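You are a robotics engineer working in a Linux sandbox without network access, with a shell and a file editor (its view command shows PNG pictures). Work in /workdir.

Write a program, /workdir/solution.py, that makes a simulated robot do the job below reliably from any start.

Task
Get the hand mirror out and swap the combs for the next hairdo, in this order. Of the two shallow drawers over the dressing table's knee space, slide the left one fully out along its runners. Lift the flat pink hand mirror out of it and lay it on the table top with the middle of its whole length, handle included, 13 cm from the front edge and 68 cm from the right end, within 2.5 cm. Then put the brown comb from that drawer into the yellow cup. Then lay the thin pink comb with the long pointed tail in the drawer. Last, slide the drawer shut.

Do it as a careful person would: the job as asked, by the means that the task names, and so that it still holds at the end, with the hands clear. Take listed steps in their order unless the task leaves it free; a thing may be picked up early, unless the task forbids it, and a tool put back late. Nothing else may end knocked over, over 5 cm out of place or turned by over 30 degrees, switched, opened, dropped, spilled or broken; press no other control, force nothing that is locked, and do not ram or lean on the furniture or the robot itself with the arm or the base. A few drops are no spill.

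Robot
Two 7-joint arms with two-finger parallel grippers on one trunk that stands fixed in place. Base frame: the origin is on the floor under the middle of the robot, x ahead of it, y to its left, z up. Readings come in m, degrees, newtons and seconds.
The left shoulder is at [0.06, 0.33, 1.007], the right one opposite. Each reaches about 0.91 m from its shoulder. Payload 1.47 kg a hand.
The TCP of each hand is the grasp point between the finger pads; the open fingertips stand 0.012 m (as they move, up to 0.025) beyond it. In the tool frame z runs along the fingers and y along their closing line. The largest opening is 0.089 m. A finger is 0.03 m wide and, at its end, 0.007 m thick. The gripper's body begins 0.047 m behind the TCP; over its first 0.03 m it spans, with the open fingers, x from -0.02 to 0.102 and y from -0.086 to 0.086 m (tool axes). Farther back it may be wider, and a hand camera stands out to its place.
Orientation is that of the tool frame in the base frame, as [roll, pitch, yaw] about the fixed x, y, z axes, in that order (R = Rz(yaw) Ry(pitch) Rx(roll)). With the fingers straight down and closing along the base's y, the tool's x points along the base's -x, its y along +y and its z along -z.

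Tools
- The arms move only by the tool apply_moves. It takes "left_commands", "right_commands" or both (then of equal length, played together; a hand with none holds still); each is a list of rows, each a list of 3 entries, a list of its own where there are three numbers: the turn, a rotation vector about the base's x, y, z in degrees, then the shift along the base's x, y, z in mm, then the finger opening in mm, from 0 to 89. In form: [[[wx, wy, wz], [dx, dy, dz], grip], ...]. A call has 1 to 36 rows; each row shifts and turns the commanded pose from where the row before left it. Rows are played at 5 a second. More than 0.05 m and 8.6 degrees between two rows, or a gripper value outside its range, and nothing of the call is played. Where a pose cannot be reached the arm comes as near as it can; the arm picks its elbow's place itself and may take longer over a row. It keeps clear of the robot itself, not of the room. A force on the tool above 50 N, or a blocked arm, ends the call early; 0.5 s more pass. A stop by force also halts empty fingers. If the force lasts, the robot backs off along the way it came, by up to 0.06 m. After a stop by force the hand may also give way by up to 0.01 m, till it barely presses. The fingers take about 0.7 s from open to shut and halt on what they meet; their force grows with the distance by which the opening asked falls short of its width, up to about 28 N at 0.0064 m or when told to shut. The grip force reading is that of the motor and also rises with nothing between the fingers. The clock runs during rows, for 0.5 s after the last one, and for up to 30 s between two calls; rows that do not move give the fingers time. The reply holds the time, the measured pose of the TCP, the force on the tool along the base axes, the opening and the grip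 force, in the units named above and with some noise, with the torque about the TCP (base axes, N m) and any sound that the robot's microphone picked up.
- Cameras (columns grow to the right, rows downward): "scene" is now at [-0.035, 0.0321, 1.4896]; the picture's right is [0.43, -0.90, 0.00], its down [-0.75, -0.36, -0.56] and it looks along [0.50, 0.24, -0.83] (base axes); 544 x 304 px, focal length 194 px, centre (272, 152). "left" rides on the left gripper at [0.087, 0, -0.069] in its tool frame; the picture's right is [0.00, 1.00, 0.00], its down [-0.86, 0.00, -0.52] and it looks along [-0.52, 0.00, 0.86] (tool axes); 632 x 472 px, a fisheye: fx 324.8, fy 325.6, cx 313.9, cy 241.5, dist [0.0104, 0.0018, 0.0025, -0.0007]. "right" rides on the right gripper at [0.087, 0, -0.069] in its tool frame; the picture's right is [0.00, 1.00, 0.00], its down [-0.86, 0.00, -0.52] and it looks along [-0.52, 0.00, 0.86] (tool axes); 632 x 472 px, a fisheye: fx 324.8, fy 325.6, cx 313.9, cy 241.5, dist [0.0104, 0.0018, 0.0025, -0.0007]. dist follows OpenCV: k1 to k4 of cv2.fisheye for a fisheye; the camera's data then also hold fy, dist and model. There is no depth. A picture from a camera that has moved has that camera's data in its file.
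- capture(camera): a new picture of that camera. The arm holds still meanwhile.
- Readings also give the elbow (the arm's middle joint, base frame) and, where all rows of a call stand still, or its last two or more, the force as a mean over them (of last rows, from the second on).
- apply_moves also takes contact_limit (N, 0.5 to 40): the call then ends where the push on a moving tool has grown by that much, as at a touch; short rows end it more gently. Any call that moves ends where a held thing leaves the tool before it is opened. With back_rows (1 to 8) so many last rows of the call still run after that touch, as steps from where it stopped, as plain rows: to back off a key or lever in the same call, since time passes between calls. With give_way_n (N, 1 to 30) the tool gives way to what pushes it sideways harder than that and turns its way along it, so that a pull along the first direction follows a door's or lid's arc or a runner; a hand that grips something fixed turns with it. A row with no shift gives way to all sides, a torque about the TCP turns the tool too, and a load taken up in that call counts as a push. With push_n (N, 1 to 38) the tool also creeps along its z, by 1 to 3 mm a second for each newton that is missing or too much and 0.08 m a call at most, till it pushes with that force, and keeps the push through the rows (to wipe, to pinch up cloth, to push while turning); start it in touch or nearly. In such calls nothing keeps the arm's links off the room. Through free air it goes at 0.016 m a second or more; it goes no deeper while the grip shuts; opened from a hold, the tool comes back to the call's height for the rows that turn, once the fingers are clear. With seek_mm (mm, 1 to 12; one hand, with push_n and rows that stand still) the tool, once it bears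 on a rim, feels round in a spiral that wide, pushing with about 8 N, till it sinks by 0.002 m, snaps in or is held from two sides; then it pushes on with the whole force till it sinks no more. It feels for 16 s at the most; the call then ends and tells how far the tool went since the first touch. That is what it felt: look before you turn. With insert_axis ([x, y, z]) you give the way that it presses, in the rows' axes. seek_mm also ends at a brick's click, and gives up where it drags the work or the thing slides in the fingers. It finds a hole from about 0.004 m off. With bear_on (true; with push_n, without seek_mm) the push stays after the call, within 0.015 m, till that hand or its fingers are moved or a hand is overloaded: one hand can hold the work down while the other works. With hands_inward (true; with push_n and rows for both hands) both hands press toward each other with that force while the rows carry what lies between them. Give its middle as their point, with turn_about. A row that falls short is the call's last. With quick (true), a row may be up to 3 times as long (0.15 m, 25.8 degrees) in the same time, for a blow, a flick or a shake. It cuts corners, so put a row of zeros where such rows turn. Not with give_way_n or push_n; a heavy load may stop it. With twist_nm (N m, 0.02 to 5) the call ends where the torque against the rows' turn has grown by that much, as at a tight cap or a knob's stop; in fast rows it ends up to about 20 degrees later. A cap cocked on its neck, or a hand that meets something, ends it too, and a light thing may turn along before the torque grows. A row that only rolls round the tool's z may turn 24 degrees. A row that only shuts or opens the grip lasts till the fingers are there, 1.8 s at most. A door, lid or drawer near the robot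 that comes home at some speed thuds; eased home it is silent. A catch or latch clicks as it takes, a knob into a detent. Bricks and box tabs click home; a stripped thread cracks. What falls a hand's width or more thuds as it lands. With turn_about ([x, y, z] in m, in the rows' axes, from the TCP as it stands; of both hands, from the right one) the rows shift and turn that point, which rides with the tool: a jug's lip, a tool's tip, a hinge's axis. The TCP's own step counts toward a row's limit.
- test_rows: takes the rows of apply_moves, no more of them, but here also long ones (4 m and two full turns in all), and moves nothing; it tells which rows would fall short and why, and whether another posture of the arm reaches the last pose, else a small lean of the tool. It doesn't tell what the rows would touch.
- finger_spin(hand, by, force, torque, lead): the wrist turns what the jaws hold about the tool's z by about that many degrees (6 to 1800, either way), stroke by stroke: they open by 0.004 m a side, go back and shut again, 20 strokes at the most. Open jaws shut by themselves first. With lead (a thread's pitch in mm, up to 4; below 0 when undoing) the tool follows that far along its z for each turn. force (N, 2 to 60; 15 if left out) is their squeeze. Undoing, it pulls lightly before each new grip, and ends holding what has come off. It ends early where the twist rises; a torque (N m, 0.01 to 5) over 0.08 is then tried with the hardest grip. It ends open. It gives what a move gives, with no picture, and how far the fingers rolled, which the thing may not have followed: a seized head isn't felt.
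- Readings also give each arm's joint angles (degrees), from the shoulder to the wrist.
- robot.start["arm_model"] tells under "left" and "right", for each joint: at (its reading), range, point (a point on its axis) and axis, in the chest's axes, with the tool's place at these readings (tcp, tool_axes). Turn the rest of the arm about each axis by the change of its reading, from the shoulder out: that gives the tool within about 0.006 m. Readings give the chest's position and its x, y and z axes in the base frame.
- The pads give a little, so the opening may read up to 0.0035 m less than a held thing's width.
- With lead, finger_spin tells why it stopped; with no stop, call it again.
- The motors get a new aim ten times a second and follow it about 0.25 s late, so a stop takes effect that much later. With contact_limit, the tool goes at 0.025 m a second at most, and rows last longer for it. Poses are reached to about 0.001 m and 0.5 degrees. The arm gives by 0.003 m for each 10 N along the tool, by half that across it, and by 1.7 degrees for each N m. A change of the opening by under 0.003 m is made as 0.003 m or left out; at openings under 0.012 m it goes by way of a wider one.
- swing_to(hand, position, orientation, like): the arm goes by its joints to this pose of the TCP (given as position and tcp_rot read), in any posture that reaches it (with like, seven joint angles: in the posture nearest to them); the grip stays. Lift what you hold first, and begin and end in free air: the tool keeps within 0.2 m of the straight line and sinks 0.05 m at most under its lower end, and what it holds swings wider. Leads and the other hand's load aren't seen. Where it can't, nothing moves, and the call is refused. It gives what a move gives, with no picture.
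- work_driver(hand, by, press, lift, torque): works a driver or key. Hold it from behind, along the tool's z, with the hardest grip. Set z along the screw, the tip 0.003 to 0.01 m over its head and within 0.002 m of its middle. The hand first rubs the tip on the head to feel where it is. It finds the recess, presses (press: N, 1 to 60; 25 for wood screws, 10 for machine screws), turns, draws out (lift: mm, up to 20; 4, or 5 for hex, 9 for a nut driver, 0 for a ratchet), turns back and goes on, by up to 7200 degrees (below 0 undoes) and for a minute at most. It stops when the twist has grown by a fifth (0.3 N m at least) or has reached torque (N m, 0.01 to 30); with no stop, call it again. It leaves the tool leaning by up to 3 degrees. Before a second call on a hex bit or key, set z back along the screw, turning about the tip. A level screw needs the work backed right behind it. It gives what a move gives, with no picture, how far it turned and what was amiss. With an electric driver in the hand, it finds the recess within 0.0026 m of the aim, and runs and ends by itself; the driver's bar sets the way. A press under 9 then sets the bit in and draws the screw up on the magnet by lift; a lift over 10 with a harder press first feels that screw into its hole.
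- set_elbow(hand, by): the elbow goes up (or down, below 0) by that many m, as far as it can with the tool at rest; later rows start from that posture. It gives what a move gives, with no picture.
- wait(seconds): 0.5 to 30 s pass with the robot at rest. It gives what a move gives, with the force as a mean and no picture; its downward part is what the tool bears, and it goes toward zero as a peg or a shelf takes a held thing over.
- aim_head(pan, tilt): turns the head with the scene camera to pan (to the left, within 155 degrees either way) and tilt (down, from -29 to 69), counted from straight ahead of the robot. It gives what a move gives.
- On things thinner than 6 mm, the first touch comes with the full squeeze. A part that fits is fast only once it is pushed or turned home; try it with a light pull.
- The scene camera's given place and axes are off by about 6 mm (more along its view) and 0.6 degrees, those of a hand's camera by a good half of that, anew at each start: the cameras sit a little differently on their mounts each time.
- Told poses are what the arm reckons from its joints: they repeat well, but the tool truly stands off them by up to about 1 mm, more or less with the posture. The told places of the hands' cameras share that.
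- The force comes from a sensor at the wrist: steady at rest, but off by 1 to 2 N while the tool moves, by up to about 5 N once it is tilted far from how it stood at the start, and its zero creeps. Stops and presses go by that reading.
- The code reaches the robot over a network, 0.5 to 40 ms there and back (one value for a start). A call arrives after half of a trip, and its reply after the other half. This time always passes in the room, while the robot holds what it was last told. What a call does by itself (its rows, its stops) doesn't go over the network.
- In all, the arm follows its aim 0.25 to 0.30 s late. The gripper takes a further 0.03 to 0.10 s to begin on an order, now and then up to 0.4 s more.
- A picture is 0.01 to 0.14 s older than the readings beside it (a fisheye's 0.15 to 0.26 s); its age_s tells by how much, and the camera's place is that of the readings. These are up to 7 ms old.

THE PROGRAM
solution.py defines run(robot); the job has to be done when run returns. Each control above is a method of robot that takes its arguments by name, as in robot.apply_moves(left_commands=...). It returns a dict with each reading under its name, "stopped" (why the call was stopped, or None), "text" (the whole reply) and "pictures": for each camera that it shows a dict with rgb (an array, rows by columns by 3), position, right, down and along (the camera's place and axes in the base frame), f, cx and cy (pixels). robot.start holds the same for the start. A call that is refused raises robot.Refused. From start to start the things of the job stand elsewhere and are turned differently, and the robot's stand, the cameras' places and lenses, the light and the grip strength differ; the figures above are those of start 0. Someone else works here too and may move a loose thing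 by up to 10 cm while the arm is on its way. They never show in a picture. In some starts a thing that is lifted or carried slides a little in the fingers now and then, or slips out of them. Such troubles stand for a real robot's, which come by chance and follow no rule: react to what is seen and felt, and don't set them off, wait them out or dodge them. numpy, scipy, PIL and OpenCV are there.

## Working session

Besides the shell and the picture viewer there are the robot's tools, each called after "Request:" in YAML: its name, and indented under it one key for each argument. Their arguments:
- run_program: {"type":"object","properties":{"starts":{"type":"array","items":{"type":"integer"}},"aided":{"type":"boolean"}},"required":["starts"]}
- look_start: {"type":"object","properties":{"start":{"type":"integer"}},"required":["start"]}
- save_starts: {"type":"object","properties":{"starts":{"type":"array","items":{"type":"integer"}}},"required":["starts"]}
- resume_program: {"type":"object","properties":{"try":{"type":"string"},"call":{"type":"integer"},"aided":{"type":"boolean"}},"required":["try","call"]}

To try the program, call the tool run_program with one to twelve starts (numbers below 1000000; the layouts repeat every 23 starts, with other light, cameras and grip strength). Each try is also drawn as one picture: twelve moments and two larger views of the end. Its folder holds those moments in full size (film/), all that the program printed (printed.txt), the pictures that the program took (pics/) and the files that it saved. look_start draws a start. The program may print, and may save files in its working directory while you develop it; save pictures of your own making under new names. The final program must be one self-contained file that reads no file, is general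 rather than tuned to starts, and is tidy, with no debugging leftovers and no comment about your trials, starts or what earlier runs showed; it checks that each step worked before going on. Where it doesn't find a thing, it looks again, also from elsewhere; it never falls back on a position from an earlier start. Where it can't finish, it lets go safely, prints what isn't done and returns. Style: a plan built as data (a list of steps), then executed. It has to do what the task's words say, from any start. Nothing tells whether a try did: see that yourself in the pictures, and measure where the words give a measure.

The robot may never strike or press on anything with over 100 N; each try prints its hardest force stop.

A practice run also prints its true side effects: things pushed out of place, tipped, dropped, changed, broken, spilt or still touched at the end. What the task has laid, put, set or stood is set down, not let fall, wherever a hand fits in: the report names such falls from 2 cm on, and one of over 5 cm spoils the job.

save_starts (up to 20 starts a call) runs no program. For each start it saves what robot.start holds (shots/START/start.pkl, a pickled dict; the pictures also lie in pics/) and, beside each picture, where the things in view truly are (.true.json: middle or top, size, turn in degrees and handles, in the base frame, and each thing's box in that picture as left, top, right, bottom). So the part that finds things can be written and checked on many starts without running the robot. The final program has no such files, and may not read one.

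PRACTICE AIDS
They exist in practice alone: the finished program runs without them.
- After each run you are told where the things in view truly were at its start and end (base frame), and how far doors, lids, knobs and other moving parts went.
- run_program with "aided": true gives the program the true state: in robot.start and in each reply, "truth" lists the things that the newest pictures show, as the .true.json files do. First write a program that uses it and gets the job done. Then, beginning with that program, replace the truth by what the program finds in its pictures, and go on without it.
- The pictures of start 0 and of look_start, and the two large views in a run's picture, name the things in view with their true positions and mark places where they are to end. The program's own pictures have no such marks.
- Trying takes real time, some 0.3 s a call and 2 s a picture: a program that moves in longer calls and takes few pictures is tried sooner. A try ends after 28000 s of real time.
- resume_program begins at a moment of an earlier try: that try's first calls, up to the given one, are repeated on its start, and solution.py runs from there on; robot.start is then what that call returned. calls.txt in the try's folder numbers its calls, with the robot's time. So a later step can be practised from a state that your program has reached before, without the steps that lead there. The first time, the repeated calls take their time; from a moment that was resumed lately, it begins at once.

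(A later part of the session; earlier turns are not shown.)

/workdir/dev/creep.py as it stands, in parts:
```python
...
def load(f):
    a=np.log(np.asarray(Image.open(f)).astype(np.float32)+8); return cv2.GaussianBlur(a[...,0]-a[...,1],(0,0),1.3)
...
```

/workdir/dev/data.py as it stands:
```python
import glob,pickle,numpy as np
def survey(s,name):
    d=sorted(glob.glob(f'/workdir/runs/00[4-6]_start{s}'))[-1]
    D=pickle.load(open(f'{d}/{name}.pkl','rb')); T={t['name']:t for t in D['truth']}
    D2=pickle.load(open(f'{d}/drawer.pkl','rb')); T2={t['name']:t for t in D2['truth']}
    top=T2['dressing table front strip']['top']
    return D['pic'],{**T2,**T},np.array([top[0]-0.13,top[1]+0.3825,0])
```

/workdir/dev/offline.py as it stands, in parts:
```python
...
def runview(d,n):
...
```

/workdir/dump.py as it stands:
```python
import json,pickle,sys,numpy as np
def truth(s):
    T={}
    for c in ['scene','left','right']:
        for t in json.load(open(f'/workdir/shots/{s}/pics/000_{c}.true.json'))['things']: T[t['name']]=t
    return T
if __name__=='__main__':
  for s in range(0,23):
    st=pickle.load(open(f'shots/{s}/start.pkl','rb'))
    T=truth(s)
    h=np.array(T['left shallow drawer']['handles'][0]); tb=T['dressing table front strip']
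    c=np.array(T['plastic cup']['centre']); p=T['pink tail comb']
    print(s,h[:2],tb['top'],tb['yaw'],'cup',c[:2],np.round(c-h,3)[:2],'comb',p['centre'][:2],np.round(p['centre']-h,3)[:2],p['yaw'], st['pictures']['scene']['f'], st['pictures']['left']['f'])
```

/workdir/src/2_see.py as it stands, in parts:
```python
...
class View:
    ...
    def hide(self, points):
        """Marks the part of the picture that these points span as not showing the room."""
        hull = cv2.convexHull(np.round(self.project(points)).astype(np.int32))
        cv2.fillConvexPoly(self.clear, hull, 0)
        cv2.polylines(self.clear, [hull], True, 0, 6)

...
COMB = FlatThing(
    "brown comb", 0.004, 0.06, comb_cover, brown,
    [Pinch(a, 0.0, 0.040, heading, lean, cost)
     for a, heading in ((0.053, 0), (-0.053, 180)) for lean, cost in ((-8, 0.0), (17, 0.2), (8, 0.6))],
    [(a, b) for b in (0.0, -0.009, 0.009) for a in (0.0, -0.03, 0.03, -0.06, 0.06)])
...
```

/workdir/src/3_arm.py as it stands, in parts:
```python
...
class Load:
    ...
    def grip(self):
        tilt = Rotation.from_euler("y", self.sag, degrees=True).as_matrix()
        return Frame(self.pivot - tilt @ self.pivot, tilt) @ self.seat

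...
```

Request:
run_program:
  starts: [18,4,10,15,16,17,19,20]
  aided: true

```text
start 18: the program ran to its end; ended at 396 s after 231 calls; force stops 0; side effects: none; picture: runs/030_start18/film.png
truly, at the start (base frame, m): left shallow drawer middle [0.814, 0.082, 0.665], slid to 0.0 (shut 0.0, open 0.32); dressing table front strip top [0.78, -0.3, 0.76], turned -90.0 degrees; plastic cup middle [0.782, 0.122, 0.81], turned 112.0 degrees; pink tail comb middle [0.848, 0.18, 0.762], turned 90.0 degrees; tablet power button middle [0.559, 0.423, 0.951], slid to -0.0 (shut 0.0, open 0.001); grey tablet middle [0.505, 0.425, 0.856], turned -39.0 degrees; tray release button middle [0.447, 0.322, 0.74], slid to -0.0 (shut 0.0, open 0.006); grey tablet stand middle [0.502, 0.421, 0.813], turned -39.0 degrees; high chair tray middle [0.449, 0.478, 0.741], slid to 0.0 (shut 0.0, open 0.07)
truly, at the end (base frame, m): left shallow drawer middle [0.814, 0.082, 0.665], slid to 0.0 (shut 0.0, open 0.32); hand mirror middle [0.784, -0.195, 0.766], turned -29.0 degrees; dressing table front strip top [0.78, -0.3, 0.76], turned -90.0 degrees; comb middle [0.798, 0.131, 0.846], turned -152.0 degrees; plastic cup middle [0.782, 0.122, 0.81], turned 112.0 degrees; pink tail comb middle [0.845, 0.08, 0.652], turned 91.0 degrees; grey tablet middle [0.505, 0.425, 0.856], turned -39.0 degrees; grey tablet stand middle [0.502, 0.421, 0.813], turned -39.0 degrees; white teddy bear middle [0.821, 0.535, 0.816]; pink silk peony middle [0.91, 0.63, 0.937], turned -63.0 degrees; high chair tray middle [0.449, 0.478, 0.741], slid to 0.0 (shut 0.0, open 0.07); tray release button middle [0.447, 0.322, 0.74], slid to -0.0 (shut 0.0, open 0.006); cream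 heart pot middle [0.935, 0.608, 0.914], turned -90.0 degrees; right little drawer middle [0.926, 0.535, 0.806], slid to 0.0 (shut 0.0, open 0.052); purple wide-tooth comb middle [0.936, -0.309, 0.762], turned -87.0 degrees; middle little drawer middle [0.925, 0.621, 0.806], slid to 0.0 (shut 0.0, open 0.052)
truly, parts that move: left shallow drawer slides from 0 (shut) to 320 (open) mm: 0 at the start, 0 to 320 on the way, 0 at the end; tablet power button slides from 0 (shut) to 1 (open) mm: -0 at the start, -0 to -0 on the way, -0 at the end; tray release button slides from 0 (shut) to 6 (open) mm: -0 at the start, -0 to -0 on the way, -0 at the end; high chair tray slides from 0 (shut) to 70 (open) mm: 0 at the start, 0 to 0 on the way, 0 at the end; right little drawer slides from 0 (shut) to 52 (open) mm: 0 at the start, 0 to 0 on the way, 0 at the end; middle little drawer slides from 0 (shut) to 52 (open) mm: 0 at the start, 0 to 0 on the way, 0 at the end; right shallow drawer slides from 0 (shut) to 320 (open) mm: 0 at the start, 0 to 0 on the way, 0 at the end; spray trigger turns from 0 (shut) to 18 (open) degrees: -0 at the start, -0 to -0 on the way, -0 at the end
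Trying to put the brown comb into the yellow cup: stopped in row 6 (right hand): the held thing left the tool; the commanded pose is now the measured one.
The job is done.

start 4: the program ran to its end; ended at 268 s after 159 calls; force stops 0; side effects: none; picture: runs/030_start4/film.png
truly, at the start (base frame, m): left shallow drawer middle [0.764, 0.132, 0.665], slid to 0.0 (shut 0.0, open 0.32); dressing table front strip top [0.73, -0.25, 0.76], turned -90.0 degrees; plastic cup middle [0.664, 0.056, 0.81], turned -49.0 degrees; pink tail comb middle [0.673, 0.224, 0.762], turned 66.0 degrees; tablet power button middle [0.51, 0.473, 0.951], slid to -0.0 (shut 0.0, open 0.001); grey tablet middle [0.455, 0.475, 0.856], turned -40.0 degrees; tray release button middle [0.397, 0.372, 0.74], slid to -0.0 (shut 0.0, open 0.006); grey tablet stand middle [0.452, 0.471, 0.813], turned -40.0 degrees
truly, at the end (base frame, m): left shallow drawer middle [0.764, 0.132, 0.665], slid to 0.0 (shut 0.0, open 0.32); hand mirror middle [0.732, -0.148, 0.766], turned -60.0 degrees; dressing table front strip top [0.73, -0.25, 0.76], turned -90.0 degrees; comb middle [0.679, 0.067, 0.846], turned -143.0 degrees; plastic cup middle [0.664, 0.056, 0.81], turned -49.0 degrees; pink tail comb middle [0.774, 0.135, 0.652], turned 62.0 degrees; grey tablet middle [0.455, 0.475, 0.856], turned -40.0 degrees; grey tablet stand middle [0.452, 0.471, 0.813], turned -40.0 degrees; white teddy bear middle [0.771, 0.585, 0.816]; pink silk peony middle [0.86, 0.68, 0.937], turned -63.0 degrees; high chair tray middle [0.399, 0.528, 0.741], slid to 0.0 (shut 0.0, open 0.07); tray release button middle [0.397, 0.372, 0.74], slid to -0.0 (shut 0.0, open 0.006);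 cream heart pot middle [0.885, 0.658, 0.914], turned -90.0 degrees; right little drawer middle [0.876, 0.585, 0.806], slid to 0.0 (shut 0.0, open 0.052); purple wide-tooth comb middle [0.886, -0.259, 0.762], turned -87.0 degrees; middle little drawer middle [0.876, 0.671, 0.806], slid to 0.0 (shut 0.0, open 0.052)
truly, parts that move: left shallow drawer slides from 0 (shut) to 320 (open) mm: 0 at the start, 0 to 320 on the way, 0 at the end; tablet power button slides from 0 (shut) to 1 (open) mm: -0 at the start, -0 to -0 on the way, -0 at the end; tray release button slides from 0 (shut) to 6 (open) mm: -0 at the start, -0 to -0 on the way, -0 at the end; high chair tray slides from 0 (shut) to 70 (open) mm: 0 at the start, 0 to 0 on the way, 0 at the end; right little drawer slides from 0 (shut) to 52 (open) mm: 0 at the start, 0 to 0 on the way, 0 at the end; middle little drawer slides from 0 (shut) to 52 (open) mm: 0 at the start, 0 to 0 on the way, 0 at the end; right shallow drawer slides from 0 (shut) to 320 (open) mm: 0 at the start, 0 to 0 on the way, 0 at the end
The job is done.

start 10: the program ran to its end; ended at 773 s after 603 calls; force stops 0; side effects: none; picture: runs/030_start10/film.png
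truly, at the start (base frame, m): left shallow drawer middle [0.814, 0.082, 0.665], slid to 0.0 (shut 0.0, open 0.32); dressing table front strip top [0.78, -0.3, 0.76], turned -90.0 degrees; plastic cup middle [0.75, 0.007, 0.81], turned -3.0 degrees; pink tail comb middle [0.724, 0.235, 0.762], turned 45.0 degrees; tablet power button middle [0.56, 0.423, 0.951], slid to -0.0 (shut 0.0, open 0.001); grey tablet middle [0.505, 0.425, 0.856], turned -40.0 degrees
truly, at the end (base frame, m): left shallow drawer middle [0.494, 0.082, 0.665], slid to 0.32 (shut 0.0, open 0.32); hand mirror middle [0.779, -0.199, 0.766], turned -30.0 degrees; dressing table front strip top [0.78, -0.3, 0.76], turned -90.0 degrees; comb middle [0.524, 0.082, 0.652], turned 90.0 degrees; plastic cup middle [0.75, 0.007, 0.81], turned -3.0 degrees; pink tail comb middle [0.724, 0.235, 0.762], turned 45.0 degrees; left shallow drawer tray top [0.552, 0.082, 0.65], turned -90.0 degrees; grey tablet middle [0.505, 0.425, 0.856], turned -40.0 degrees; grey tablet stand middle [0.502, 0.421, 0.813], turned -40.0 degrees; white teddy bear middle [0.821, 0.535, 0.816]; pink silk peony middle [0.91, 0.63, 0.937], turned -63.0 degrees; high chair tray middle [0.449, 0.478, 0.741], slid to 0.0 (shut 0.0, open 0.07); cream heart pot middle [0.935, 0.608, 0.914], turned -90.0 degrees; tray release button middle [0.447, 0.322, 0.74], slid to -0.0 (shut 0.0, open 0.006); right little drawer middle [0.926, 0.535, 0.806], slid to 0.0 (shut 0.0, open 0.052); purple wide-tooth comb middle [0.936, -0.309, 0.762], turned -87.0 degrees
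truly, parts that move: left shallow drawer slides from 0 (shut) to 320 (open) mm: 0 at the start, 0 to 320 on the way, 320 at the end; tablet power button slides from 0 (shut) to 1 (open) mm: -0 at the start, -0 to -0 on the way, -0 at the end; high chair tray slides from 0 (shut) to 70 (open) mm: 0 at the start, 0 to 0 on the way, 0 at the end; tray release button slides from 0 (shut) to 6 (open) mm: -0 at the start, -0 to -0 on the way, -0 at the end; right little drawer slides from 0 (shut) to 52 (open) mm: 0 at the start, 0 to 0 on the way, 0 at the end; middle little drawer slides from 0 (shut) to 52 (open) mm: 0 at the start, 0 to 0 on the way, 0 at the end; right shallow drawer slides from 0 (shut) to 320 (open) mm: 0 at the start, 0 to 0 on the way, 0 at the end; spray trigger turns from 0 (shut) to 18 (open) degrees: -0 at the start, -0 to -0 on the way, -0 at the end
Trying to lay the hand mirror on the table top: stopped in row 13 (right hand): the held thing left the tool; the commanded pose is now the measured one.
Trying to put the brown comb into the yellow cup: the cup is not to be seen under the comb.
Trying to put the brown comb into the yellow cup: the cup is not to be seen under the comb.
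Trying to put the brown comb into the yellow cup: the cup is not to be seen under the comb.
Trying to put the brown comb into the yellow cup: the cup is not to be seen under the comb.
Trying to put the brown comb into the yellow cup: the cup is not to be seen under the comb.
Trying to put the brown comb into the yellow cup: the cup is not to be seen under the comb.
Trying to put the brown comb into the yellow cup: the cup is not to be seen under the comb.
Not done: put the brown comb into the yellow cup; lay the tail comb in the drawer; slide the drawer shut; take the hands clear.

start 15: the program ran to its end; ended at 354 s after 227 calls; force stops 0; side effects: none; picture: runs/030_start15/film.png
truly, at the start (base frame, m): left shallow drawer middle [0.814, 0.082, 0.665], slid to 0.0 (shut 0.0, open 0.32); dressing table front strip top [0.78, -0.3, 0.76], turned -90.0 degrees; plastic cup middle [0.692, -0.021, 0.81], turned -132.0 degrees; pink tail comb middle [0.779, 0.237, 0.762], turned 140.0 degrees; tablet power button middle [0.56, 0.423, 0.951], slid to -0.0 (shut 0.0, open 0.001); grey tablet middle [0.505, 0.425, 0.856], turned -40.0 degrees; tray release button middle [0.447, 0.322, 0.74], slid to -0.0 (shut 0.0, open 0.006); grey tablet stand middle [0.502, 0.421, 0.813], turned -40.0 degrees; high chair tray middle [0.449, 0.478, 0.741], slid to 0.0 (shut 0.0, open 0.07)
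truly, at the end (base frame, m): left shallow drawer middle [0.814, 0.082, 0.665], slid to 0.0 (shut 0.0, open 0.32); hand mirror middle [0.781, -0.197, 0.766], turned -30.0 degrees; dressing table front strip top [0.78, -0.3, 0.76], turned -90.0 degrees; comb middle [0.708, -0.013, 0.846], turned 28.0 degrees; plastic cup middle [0.692, -0.021, 0.81], turned -132.0 degrees; pink tail comb middle [0.844, 0.085, 0.652], turned 91.0 degrees; grey tablet middle [0.505, 0.425, 0.856], turned -40.0 degrees; grey tablet stand middle [0.502, 0.421, 0.813], turned -40.0 degrees; white teddy bear middle [0.821, 0.535, 0.816]; pink silk peony middle [0.91, 0.63, 0.937], turned -63.0 degrees; high chair tray middle [0.449, 0.478, 0.741], slid to 0.0 (shut 0.0, open 0.07); tray release button middle [0.447, 0.322, 0.74], slid to -0.0 (shut 0.0, open 0.006); cream heart pot middle [0.935, 0.608, 0.914], turned -90.0 degrees; right little drawer middle [0.926, 0.535, 0.806], slid to 0.0 (shut 0.0, open 0.052); purple wide-tooth comb middle [0.936, -0.309, 0.762], turned -87.0 degrees; middle little drawer middle [0.926, 0.621, 0.806], slid to 0.0 (shut 0.0, open 0.052)
truly, parts that move: left shallow drawer slides from 0 (shut) to 320 (open) mm: 0 at the start, 0 to 320 on the way, 0 at the end; tablet power button slides from 0 (shut) to 1 (open) mm: -0 at the start, -0 to -0 on the way, -0 at the end; tray release button slides from 0 (shut) to 6 (open) mm: -0 at the start, -0 to -0 on the way, -0 at the end; high chair tray slides from 0 (shut) to 70 (open) mm: 0 at the start, 0 to 0 on the way, 0 at the end; right little drawer slides from 0 (shut) to 52 (open) mm: 0 at the start, 0 to 0 on the way, 0 at the end; middle little drawer slides from 0 (shut) to 52 (open) mm: 0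 at the start, 0 to 0 on the way, 0 at the end; right shallow drawer slides from 0 (shut) to 320 (open) mm: 0 at the start, 0 to 0 on the way, 0 at the end; spray trigger turns from 0 (shut) to 18 (open) degrees: -0 at the start, -0 to -0 on the way, -0 at the end
Trying to put the brown comb into the yellow cup: the cup is not to be seen under the comb.
The job is done.

start 16: the program ran to its end; ended at 356 s after 232 calls; force stops 0; side effects: none; picture: runs/030_start16/film.png
truly, at the start (base frame, m): left shallow drawer middle [0.764, 0.082, 0.665], slid to 0.0 (shut 0.0, open 0.32); dressing table front strip top [0.73, -0.3, 0.76], turned -90.0 degrees; plastic cup middle [0.652, -0.017, 0.81], turned -29.0 degrees; pink tail comb middle [0.707, 0.141, 0.762], turned -49.0 degrees; tablet power button middle [0.51, 0.423, 0.951], slid to -0.0 (shut 0.0, open 0.001); grey tablet middle [0.455, 0.425, 0.856], turned -40.0 degrees; tray release button middle [0.397, 0.322, 0.74], slid to -0.0 (shut 0.0, open 0.006); grey tablet stand middle [0.452, 0.421, 0.813], turned -40.0 degrees
truly, at the end (base frame, m): left shallow drawer middle [0.764, 0.082, 0.665], slid to 0.0 (shut 0.0, open 0.32); hand mirror middle [0.732, -0.196, 0.766], turned -60.0 degrees; dressing table front strip top [0.73, -0.3, 0.76], turned -90.0 degrees; comb middle [0.668, -0.008, 0.846], turned -151.0 degrees; plastic cup middle [0.652, -0.017, 0.81], turned -30.0 degrees; pink tail comb middle [0.773, 0.081, 0.652], turned -60.0 degrees; grey tablet middle [0.455, 0.425, 0.856], turned -40.0 degrees; grey tablet stand middle [0.452, 0.421, 0.813], turned -40.0 degrees; white teddy bear middle [0.771, 0.535, 0.816]; pink silk peony middle [0.86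, 0.63, 0.937], turned -63.0 degrees; high chair tray middle [0.399, 0.478, 0.741], slid to 0.0 (shut 0.0, open 0.07); tray release button middle [0.397, 0.322, 0.74], slid to -0.0 (shut 0.0, open 0.006); cream heart pot middle [0.885, 0.608, 0.914], turned -90.0 degrees; right little drawer middle [0.876, 0.535, 0.806], slid to 0.0 (shut 0.0, open 0.052); purple wide-tooth comb middle [0.886, -0.309, 0.762], turned -87.0 degrees; middle little drawer middle [0.876, 0.621, 0.806], slid to 0.0 (shut 0.0, open 0.052)
truly, parts that move: left shallow drawer slides from 0 (shut) to 320 (open) mm: 0 at the start, 0 to 320 on the way, 0 at the end; tablet power button slides from 0 (shut) to 1 (open) mm: -0 at the start, -0 to -0 on the way, -0 at the end; tray release button slides from 0 (shut) to 6 (open) mm: -0 at the start, -0 to -0 on the way, -0 at the end; high chair tray slides from 0 (shut) to 70 (open) mm: 0 at the start, 0 to 0 on the way, 0 at the end; right little drawer slides from 0 (shut) to 52 (open) mm: 0 at the start, 0 to 0 on the way, 0 at the end; middle little drawer slides from 0 (shut) to 52 (open) mm: 0 at the start, 0 to 0 on the way, 0 at the end; right shallow drawer slides from 0 (shut) to 320 (open) mm: 0 at the start, 0 to 0 on the way, 0 at the end; spray trigger turns from 0 (shut) to 18 (open) degrees: -0 at the start, -0 to -0 on the way, -0 at the end
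Trying to put the brown comb into the yellow cup: the cup is not to be seen under the comb.
The job is done.

start 17: the program ran to its end; ended at 285 s after 165 calls; force stops 0; side effects: none; picture: runs/030_start17/film.png
truly, at the start (base frame, m): left shallow drawer middle [0.764, 0.132, 0.665], slid to 0.0 (shut 0.0, open 0.32); dressing table front strip top [0.73, -0.25, 0.76], turned -90.0 degrees; plastic cup middle [0.793, 0.185, 0.81], turned 98.0 degrees; pink tail comb middle [0.657, 0.239, 0.762], turned -63.0 degrees; tablet power button middle [0.509, 0.473, 0.951], slid to -0.0 (shut 0.0, open 0.001); grey tablet middle [0.455, 0.475, 0.856], turned -39.0 degrees; tray release button middle [0.397, 0.372, 0.74], slid to -0.0 (shut 0.0, open 0.006); grey tablet stand middle [0.452, 0.471, 0.813], turned -39.0 degrees
truly, at the end (base frame, m): left shallow drawer middle [0.764, 0.132, 0.665], slid to 0.0 (shut 0.0, open 0.32); hand mirror middle [0.728, -0.141, 0.766], turned -60.0 degrees; dressing table front strip top [0.73, -0.25, 0.76], turned -90.0 degrees; comb middle [0.803, 0.201, 0.846], turned -122.0 degrees; plastic cup middle [0.793, 0.185, 0.81], turned 97.0 degrees; pink tail comb middle [0.774, 0.13, 0.652], turned -61.0 degrees; grey tablet middle [0.455, 0.475, 0.856], turned -39.0 degrees; grey tablet stand middle [0.452, 0.471, 0.813], turned -39.0 degrees; white teddy bear middle [0.771, 0.585, 0.816]; pink silk peony middle [0.86, 0.68, 0.937], turned -63.0 degrees; high chair tray middle [0.399, 0.528, 0.741], slid to 0.0 (shut 0.0, open 0.07); tray release button middle [0.397, 0.372, 0.74], slid to -0.0 (shut 0.0, open 0.006); cream heart pot middle [0.885, 0.658, 0.914], turned -90.0 degrees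; right little drawer middle [0.876, 0.585, 0.806], slid to 0.0 (shut 0.0, open 0.052); purple wide-tooth comb middle [0.886, -0.259, 0.762], turned -87.0 degrees; middle little drawer middle [0.875, 0.671, 0.806], slid to 0.0 (shut 0.0, open 0.052)
truly, parts that move: left shallow drawer slides from 0 (shut) to 320 (open) mm: 0 at the start, 0 to 320 on the way, 0 at the end; tablet power button slides from 0 (shut) to 1 (open) mm: -0 at the start, -0 to -0 on the way, -0 at the end; tray release button slides from 0 (shut) to 6 (open) mm: -0 at the start, -0 to -0 on the way, -0 at the end; high chair tray slides from 0 (shut) to 70 (open) mm: 0 at the start, 0 to 0 on the way, 0 at the end; right little drawer slides from 0 (shut) to 52 (open) mm: 0 at the start, 0 to 0 on the way, 0 at the end; middle little drawer slides from 0 (shut) to 52 (open) mm: 0 at the start, 0 to 0 on the way, 0 at the end; right shallow drawer slides from 0 (shut) to 320 (open) mm: 0 at the start, 0 to 0 on the way, 0 at the end; spray trigger turns from 0 (shut) to 18 (open) degrees: -0 at the start, -0 to -0 on the way, -0 at the end
The job is done.

start 19: the program ran to its end; ended at 610 s after 436 calls; force stops 0; side effects: none; picture: runs/030_start19/film.png
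truly, at the start (base frame, m): left shallow drawer middle [0.764, 0.132, 0.665], slid to 0.0 (shut 0.0, open 0.32); dressing table front strip top [0.73, -0.25, 0.76], turned -90.0 degrees; plastic cup middle [0.753, 0.165, 0.81], turned -89.0 degrees; pink tail comb middle [0.647, 0.197, 0.762], turned -95.0 degrees; tablet power button middle [0.51, 0.473, 0.951], slid to -0.0 (shut 0.0, open 0.001); grey tablet middle [0.455, 0.475, 0.856], turned -40.0 degrees; tray release button middle [0.397, 0.372, 0.74], slid to -0.0 (shut 0.0, open 0.006); grey tablet stand middle [0.452, 0.471, 0.813], turned -40.0 degrees
truly, at the end (base frame, m): left shallow drawer middle [0.764, 0.132, 0.665], slid to 0.0 (shut 0.0, open 0.32); hand mirror middle [0.729, -0.148, 0.766], turned -60.0 degrees; dressing table front strip top [0.73, -0.25, 0.76], turned -90.0 degrees; comb middle [0.771, 0.161, 0.846], turned -12.0 degrees; plastic cup middle [0.753, 0.165, 0.81], turned -89.0 degrees; pink tail comb middle [0.793, 0.131, 0.652], turned -89.0 degrees; grey tablet middle [0.455, 0.475, 0.856], turned -40.0 degrees; grey tablet stand middle [0.452, 0.471, 0.813], turned -40.0 degrees; white teddy bear middle [0.771, 0.585, 0.816]; pink silk peony middle [0.86, 0.68, 0.937], turned -63.0 degrees; high chair tray middle [0.399, 0.528, 0.741], slid to 0.0 (shut 0.0, open 0.07); tray release button middle [0.397, 0.372, 0.74], slid to -0.0 (shut 0.0, open 0.006); cream heart pot middle [0.885, 0.658, 0.914], turned -90.0 degrees; right little drawer middle [0.876, 0.585, 0.806], slid to 0.0 (shut 0.0, open 0.052); purple wide-tooth comb middle [0.886, -0.259, 0.762], turned -87.0 degrees; middle little drawer middle [0.876, 0.671, 0.806], slid to 0.0 (shut 0.0, open 0.052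)
truly, parts that move: left shallow drawer slides from 0 (shut) to 320 (open) mm: 0 at the start, 0 to 320 on the way, 0 at the end; tablet power button slides from 0 (shut) to 1 (open) mm: -0 at the start, -0 to -0 on the way, -0 at the end; tray release button slides from 0 (shut) to 6 (open) mm: -0 at the start, -0 to -0 on the way, -0 at the end; high chair tray slides from 0 (shut) to 70 (open) mm: 0 at the start, 0 to 0 on the way, 0 at the end; right little drawer slides from 0 (shut) to 52 (open) mm: 0 at the start, 0 to 0 on the way, 0 at the end; middle little drawer slides from 0 (shut) to 52 (open) mm: 0 at the start, 0 to 0 on the way, 0 at the end; right shallow drawer slides from 0 (shut) to 320 (open) mm: 0 at the start, 0 to 0 on the way, 0 at the end; spray trigger turns from 0 (shut) to 18 (open) degrees: -0 at the start, -0 to -0 on the way, -0 at the end
Trying to put the brown comb into the yellow cup: the cup is not to be seen under the comb.
Trying to put the brown comb into the yellow cup: the cup is not to be seen under the comb.
Trying to put the brown comb into the yellow cup: the cup is not to be seen under the comb.
Trying to put the brown comb into the yellow cup: the cup is not to be seen under the comb.
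The job is done.

start 20: the program ran to its end; ended at 442 s after 258 calls; force stops 0; side effects: none; picture: runs/030_start20/film.png
truly, at the start (base frame, m): left shallow drawer middle [0.764, 0.032, 0.665], slid to 0.0 (shut 0.0, open 0.32); dressing table front strip top [0.73, -0.35, 0.76], turned -90.0 degrees; plastic cup middle [0.727, -0.051, 0.81], turned 41.0 degrees; pink tail comb middle [0.718, 0.116, 0.762], turned 118.0 degrees; tablet power button middle [0.51, 0.373, 0.951], slid to -0.0 (shut 0.0, open 0.001); grey tablet middle [0.455, 0.375, 0.856], turned -40.0 degrees; grey tablet stand middle [0.452, 0.371, 0.813], turned -40.0 degrees; tray release button middle [0.397, 0.272, 0.74], slid to -0.0 (shut 0.0, open 0.006); high chair tray middle [0.399, 0.428, 0.741], slid to 0.0 (shut 0.0, open 0.07)
truly, at the end (base frame, m): left shallow drawer middle [0.764, 0.032, 0.665], slid to 0.0 (shut 0.0, open 0.32); hand mirror middle [0.728, -0.247, 0.766], turned -60.0 degrees; dressing table front strip top [0.73, -0.35, 0.76], turned -90.0 degrees; comb middle [0.744, -0.042, 0.846], turned 27.0 degrees; plastic cup middle [0.727, -0.051, 0.81], turned 40.0 degrees; pink tail comb middle [0.795, 0.034, 0.652], turned 90.0 degrees; grey tablet middle [0.455, 0.375, 0.856], turned -40.0 degrees; grey tablet stand middle [0.452, 0.371, 0.813], turned -40.0 degrees; white teddy bear middle [0.771, 0.485, 0.816]; pink silk peony middle [0.86, 0.58, 0.937], turned -63.0 degrees; high chair tray middle [0.399, 0.428, 0.741], slid to 0.0 (shut 0.0, open 0.07); tray release button middle [0.397, 0.272, 0.74], slid to -0.0 (shut 0.0, open 0.006); cream heart pot middle [0.885, 0.558, 0.914], turned -90.0 degrees; right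 little drawer middle [0.876, 0.485, 0.806], slid to 0.0 (shut 0.0, open 0.052); purple wide-tooth comb middle [0.886, -0.359, 0.762], turned -87.0 degrees; middle little drawer middle [0.876, 0.571, 0.806], slid to 0.0 (shut 0.0, open 0.052)
truly, parts that move: left shallow drawer slides from 0 (shut) to 320 (open) mm: 0 at the start, 0 to 320 on the way, 0 at the end; tablet power button slides from 0 (shut) to 1 (open) mm: -0 at the start, -0 to -0 on the way, -0 at the end; tray release button slides from 0 (shut) to 6 (open) mm: -0 at the start, -0 to -0 on the way, -0 at the end; high chair tray slides from 0 (shut) to 70 (open) mm: 0 at the start, 0 to 0 on the way, 0 at the end; right little drawer slides from 0 (shut) to 52 (open) mm: 0 at the start, 0 to 0 on the way, 0 at the end; middle little drawer slides from 0 (shut) to 52 (open) mm: 0 at the start, 0 to 0 on the way, 0 at the end; right shallow drawer slides from 0 (shut) to 320 (open) mm: 0 at the start, 0 to 0 on the way, 0 at the end; clip box lid turns from 0 (shut) to 105 (open) degrees: -0 at the start, -0 to -0 on the way, -0 at the end
Trying to lay the hand mirror on the table top: stopped in row 9 (right hand): the held thing left the tool; the commanded pose is now the measured one.
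Trying to lay the hand mirror on the table top: the hand mirror did not come to rest.
Trying to let go: the hand mirror did not come to rest.
Trying to lay the hand mirror on the table top: stopped in row 7 (right hand): the held thing left the tool; the commanded pose is now the measured one.
The job is done.
```

```bash
cd /workdir; ./L 030_start10 "STEP put the brown" 150 | sed -n '/ touch/,/SETBACK/p' | sed -e 's/| hand mirror.*| comb/| comb/; s/| pink.*| pl/| pl/; s/ F \[[^]]*\]//' | head -18; for s in 10 20; do ./L 030_start$s "STEP lay the hand" 170 | sed -n '/ touch/,/STEP put/p' | sed -e 's/| comb.*//; s/ q \[.*ez [0-9.]*//' | grep -v -E 'swing|^ cup|capture left|o 0.088| o 0.01[0-4]' | head -$((s==10?14:50)); done
```

```text
 touch True [0.0004 -0.0003 0.0002 0.0351 -0.1 -0.0971]
124 r t222.5 [-0.0965 0.0302 0.6761] [86. 17. -0.] o 0.0556 0.1 q [30, 56, 12, 88, 6, 26, -57] ez 1.13 
125 r t224.2 [-0.0963 0.0301 0.6773] [87. 17. 0.] o 0.0399 20.9 q [29, 56, 12, 87, 6, 26, -57] ez 1.13 
126 r t226.2 [-0.097 0.0297 0.736 ] [87. 17. 0.] o 0.0399 20.8 q [29, 49, 13, 90, 6, 31, -56] ez 1.16 
 dip right [0.0978 -0.0758 0.915 26.1903 97. 0. ]
127 r t229.7 [0.0976 -0.0758 1.0358] [26. 74. 0.] o 0.0399 20.5 q [14, 36, 18, 100, 12, -30, -19] ez 1.22 
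129 capture right | comb [0.0863 -0.0803 0.971 ] 24.0 57 | pink tail comb [0.0746 0.1537 0.762 ] 45.0 0 
 in hand -0.0007 3.5 like 0.74 before 0.0 0.72
 load est [0.087 -0.0813 0.972 ] sag 0.0 true [0.0863 -0.0803 0.971 ] 57
 cup [0.1205 -0.0645] nan 0.04
131 capture left | comb [0.0863 -0.0803 0.971 ] 24.0 57 | pink tail comb [0.0746 0.1537 0.762 ] 45.0 0 |
 cup [0.099 -0.074] 0.83 0.00
 dip right [0.0963 -0.0753 0.915 26.2734 97. 0. ]
132 r t232.8 [0.0965 -0.0753 1.035 ] [26. 74. 0.] o 0.0399 21.4 q [15, 36, 18, 100, 12, -30, -19] ez 1.22 
134 capture right | comb [0.0853 -0.0793 0.969 ] 24.0 57 | pink tail comb [0.0746 0.1537 0.762 ] 45.0 0 
 in hand 0.0000 3.5 like 0.72 before 0.0 0.72
 load est [0.0857 -0.0804 0.9701] sag 0.0 true [0.0853 -0.0793 0.969 ] 57
 cup [0.104 -0.0735] nan 0.00
 touch True [0.0002 -0.0006 0.0005 0.25 -0. 0.2 ]
55 r t102.6 [-0.19 0.0271 0.6744] [-89. -0. 0.] F [-0.2, 0.1, -0.1] o 0.0376 0.1 
56 r t103.6 [-0.1901 0.0277 0.6754] [-89. -0. 0.] F [-1.0, 0.4, 2.3] o 0.0213 20.9 
57 r t106.6 [-0.1904 0.028 0.7868] [-89. 0. -0.] F [-0.2, 0.5, 0.3] o 0.0 16.8 stopped in row 13 (right hand): the held thing lef
SETBACK lay the hand mirror on the table top stopped in row 13 (right hand): the held thing left the tool; the commanded pose is now the measured one
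65 capture right | hand mirror [-0.193 0.01 0.656] -87.0 0 
 find hand mirror [0.058 -0.2445 0.766 ] 8.4 likeness 0.14 contrast 0.05
69 capture right | hand mirror [-0.193 0.01 0.656] -87.0 0 
 find hand mirror [-0.1942 0.0098 0.656 ] -86.4 likeness 0.92 contrast 0.87
STEP lay the hand mirror on the table top
71 capture right | hand mirror [-0.193 0.01 0.656] -87.0 0 
 find hand mirror [-0.1942 0.0098 0.656 ] -86.4 likeness 0.92 contrast 0.88
 action Grasp right [-0.1956 0.0307 0.6739 -86.4 0. 0. ] Pinch(along=-0.021, across=0.0, width=0.022, heading=0, lean=0, cost=0.0) None
72 r t129.5 [-0.1674 -0.0002 0.8799] [180. 0. -0.] F [0.0, 0.4, -0.1] o 0.0381 0.2 
 touch True [0.0001 0.0015 0.0004 0.4503 0.1 0.3 ]
58 r t108.9 [-0.1856 0.025 0.6743] [-89. 0. 0.] F [0.2, 0.3, 0.1] o 0.0377 0.1 
59 r t110.1 [-0.1859 0.0256 0.675 ] [-89. -0. 0.] F [-1.9, -0.6, 3.8] o 0.0209 19.6 
60 r t113.6 [-0.1854 0.0246 0.8135] [-89. -0. 0.] F [-0.2, -0.3, -1.8] o 0.0209 20.0 
61 r t116.3 [-0.0127 -0.0133 0.873 ] [-88. 0. 0.] F [0.0, 0.2, 0.0] o 0.0 16.1 stopped in row 9 (right hand): the held thing left
SETBACK lay the hand mirror on the table top stopped in row 9 (right hand): the held thing left the tool; the commanded pose is now the measured one
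69 capture right | hand mirror [-0.1658 -0.0057 0.658 ] -81.0 177 
 find hand mirror [0.1907 -0.2685 0.766 ] 146.4 likeness 0.14 contrast 0.07
73 capture right | hand mirror [-0.1658 -0.0057 0.658 ] -81.0 177 
 find hand mirror [-0.165 -0.0045 0.656 ] -81.0 likeness 0.90 contrast 0.87
STEP lay the hand mirror on the table top
75 capture right | hand mirror [-0.1658 -0.0057 0.658 ] -81.0 177 
 find hand mirror [-0.165 -0.0045 0.656 ] -81.0 likeness 0.90 contrast 0.87
 action Grasp right [-0.1683 0.0162 0.6739 -81. 0. 0. ] Pinch(along=-0.021, across=0.0, width=0.022, heading=0, lean=0, cost=0.0) None
76 r t137.4 [-0.168 -0.0011 0.8806] [180. -0. -0.] F [0.0, 0.2, 0.0] o 0.0379 0.1 
77 r t145.2 [-0.1679 0.0105 0.7342] [-5. -0. 0.] F [0.3, 0.5, -0.1] o 0.0379 0.2 
78 r t148.4 [-0.1678 0.0156 0.7339] [-81. -0. -0.] F [0.0, 0.3, -0.1] o 0.0379 0.0 
82 capture right | hand mirror [-0.1658 -0.0057 0.658 ] -81.0 177 
 find hand mirror [-0.1665 -0.003 0.656 ] -81.0 likeness 0.86 contrast 0.84
 action Grasp right [-0.1698 0.0177 0.6739 -81. 0. 0. ] Pinch(along=-0.021, across=0.0, width=0.022, heading=0, lean=0, cost=0.0) None
83 r t152.3 [-0.1699 0.0176 0.7087] [-81. 0. 0.] F [0.1, 0.2, 0.0] o 0.0379 0.0 
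84 r t154.2 [-0.1696 0.0176 0.6806] [-81. -0. -0.] F [0.1, 0.1, 0.0] o 0.0379 0.0 lim3 
85 r t156.0 [-0.1691 0.0176 0.6742] [-81. -0. -0.] F [0.0, 0.2, 0.2] o 0.0379 0.0 lim3 TOUCH6
 touch True [0.0007 -0.0001 0.0003 0.0502 -0.2 -0.1 ]
86 r t156.8 [-0.1691 0.0176 0.6743] [-81. -0. -0.] F [0.1, 0.2, 0.0] o 0.0379 0.0 
87 r t157.7 [-0.1692 0.0175 0.6753] [-81. -0. 0.] F [1.9, 0.8, 2.5] o 0.0209 19.8 
88 r t161.3 [-0.1698 0.0173 0.8135] [-81. -0. -0.] F [-0.2, 0.3, -2.0] o 0.0209 19.6 
89 r t165.6 [0.1178 -0.2585 0.8618] [-60. 9. 0.] F [0.2, 0.2, -0.2] o 0.0209 19.7 
91 capture right | hand mirror [0.1275 -0.2765 0.822 ] -61.0 150 
 in hand 0.0050 -21.5 like 0.60 before 0.0 0.48
 load est [0.1321 -0.2826 0.8373] sag -21.5 true [0.1275 -0.2765 0.822 ] 150
92 r t167.7 [0.1159 -0.2543 0.863 ] [-60. 8. -0.] F [0.2, 0.0, -1.4] o 0.0209 20.2 
93 r t172.1 [0.1165 -0.2552 0.8017] [-61. 9. -0.] F [0.1, -0.6, 0.6] o 0.0209 20.5 lim6 TOUCH19
 laid True [0.1157 -0.2542 0.7865 -60. 8. -0. ] [0.0008 -0.0009 0.0152 -0.5574 0.5 -0.0993] 0.0209
SETBACK lay the hand mirror on the table top the hand mirror did not come to rest
95 r t174.6 [0.1156 -0.2547 0.8325] [-60. 8. 0.] F [0.3, 0.7, -0.6] o 0.0209 19.9 
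96 r t179.0 [-0.1591 0.0247 0.7536] [-60. 8. 0.] F [-0.1, 0.3, 0.4] o 0.0209 19.7 
98 capture right | hand mirror [-0.1488 0.0072 0.714 ] -60.0 151 
 in hand -0.0007 -41.5 like 0.80 before -21.5 0.69
 load est [-0.1472 0.0038 0.7211] sag -41.5 true [-0.1488 0.0072 0.714 ] 151
99 r t181.2 [-0.1588 0.0244 0.7734] [-60. 8. -0.] F [0.3, 0.1, -1.3] o 0.0209 19.5 
101 capture right | hand mirror [-0.1508 0.0092 0.731 ] -61.0 144 
 in hand 0.0000 -47.2 like 0.82 before -41.5 0.65
 load est [-0.1479 0.0053 0.7388] sag -47.25 true [-0.1508 0.0092 0.731 ] 144
102 r t183.6 [-0.1594 0.0243 0.7855] [-60. 8. 0.] F [0.3, 0.1, -1.7] o 0.0209 19.4 
103 r t189.3 [-0.1588 0.0239 0.6928] [-60. 9. -0.] F [0.8, 0.0, 0.6] o 0.0204 19.6 lim6 TOUCH26
 laid True [-0.1589 0.0241 0.6765 -60. 8. -0. ] [0.0002 -0.0002 0.0163 0.1344 0.9 -0.1984] 0.0204
104 r t190.4 [-0.1588 0.0241 0.6921] [-60. 9. -0.] F [0.3, -0.3, 0.8] o 0.0204 19.6 lim4 TOUCH2
105 r t191.3 [-0.1595 0.0244 0.6916] [-60. 8. -0.] F [0.1, 0.1, 0.0] o 0.0379 0.0 
SETBACK let go the hand mirror did not come to rest
```

```bash
cd /workdir && cat > /tmp/t.py <<'E'
exec(open('/workdir/dev/offline.py').read())
ims=[]
for d,n in (('030_start10',129),('028_start18',100)):
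    v=runview(d,n); v.hide(v.hand(v.load.grip(COMB.outline))); im=np.array(v.rgb).copy()
    cs,_=cv2.findContours((v.clear>0).astype(np.uint8),cv2.RETR_LIST,cv2.CHAIN_APPROX_NONE); cv2.drawContours(im,cs,-1,(255,0,0),1); ims.append(im)
cv2.imwrite('/workdir/pics/a.png',np.hstack(ims)[...,::-1])
E
python3 /tmp/t.py
```

```text
(no output)
```

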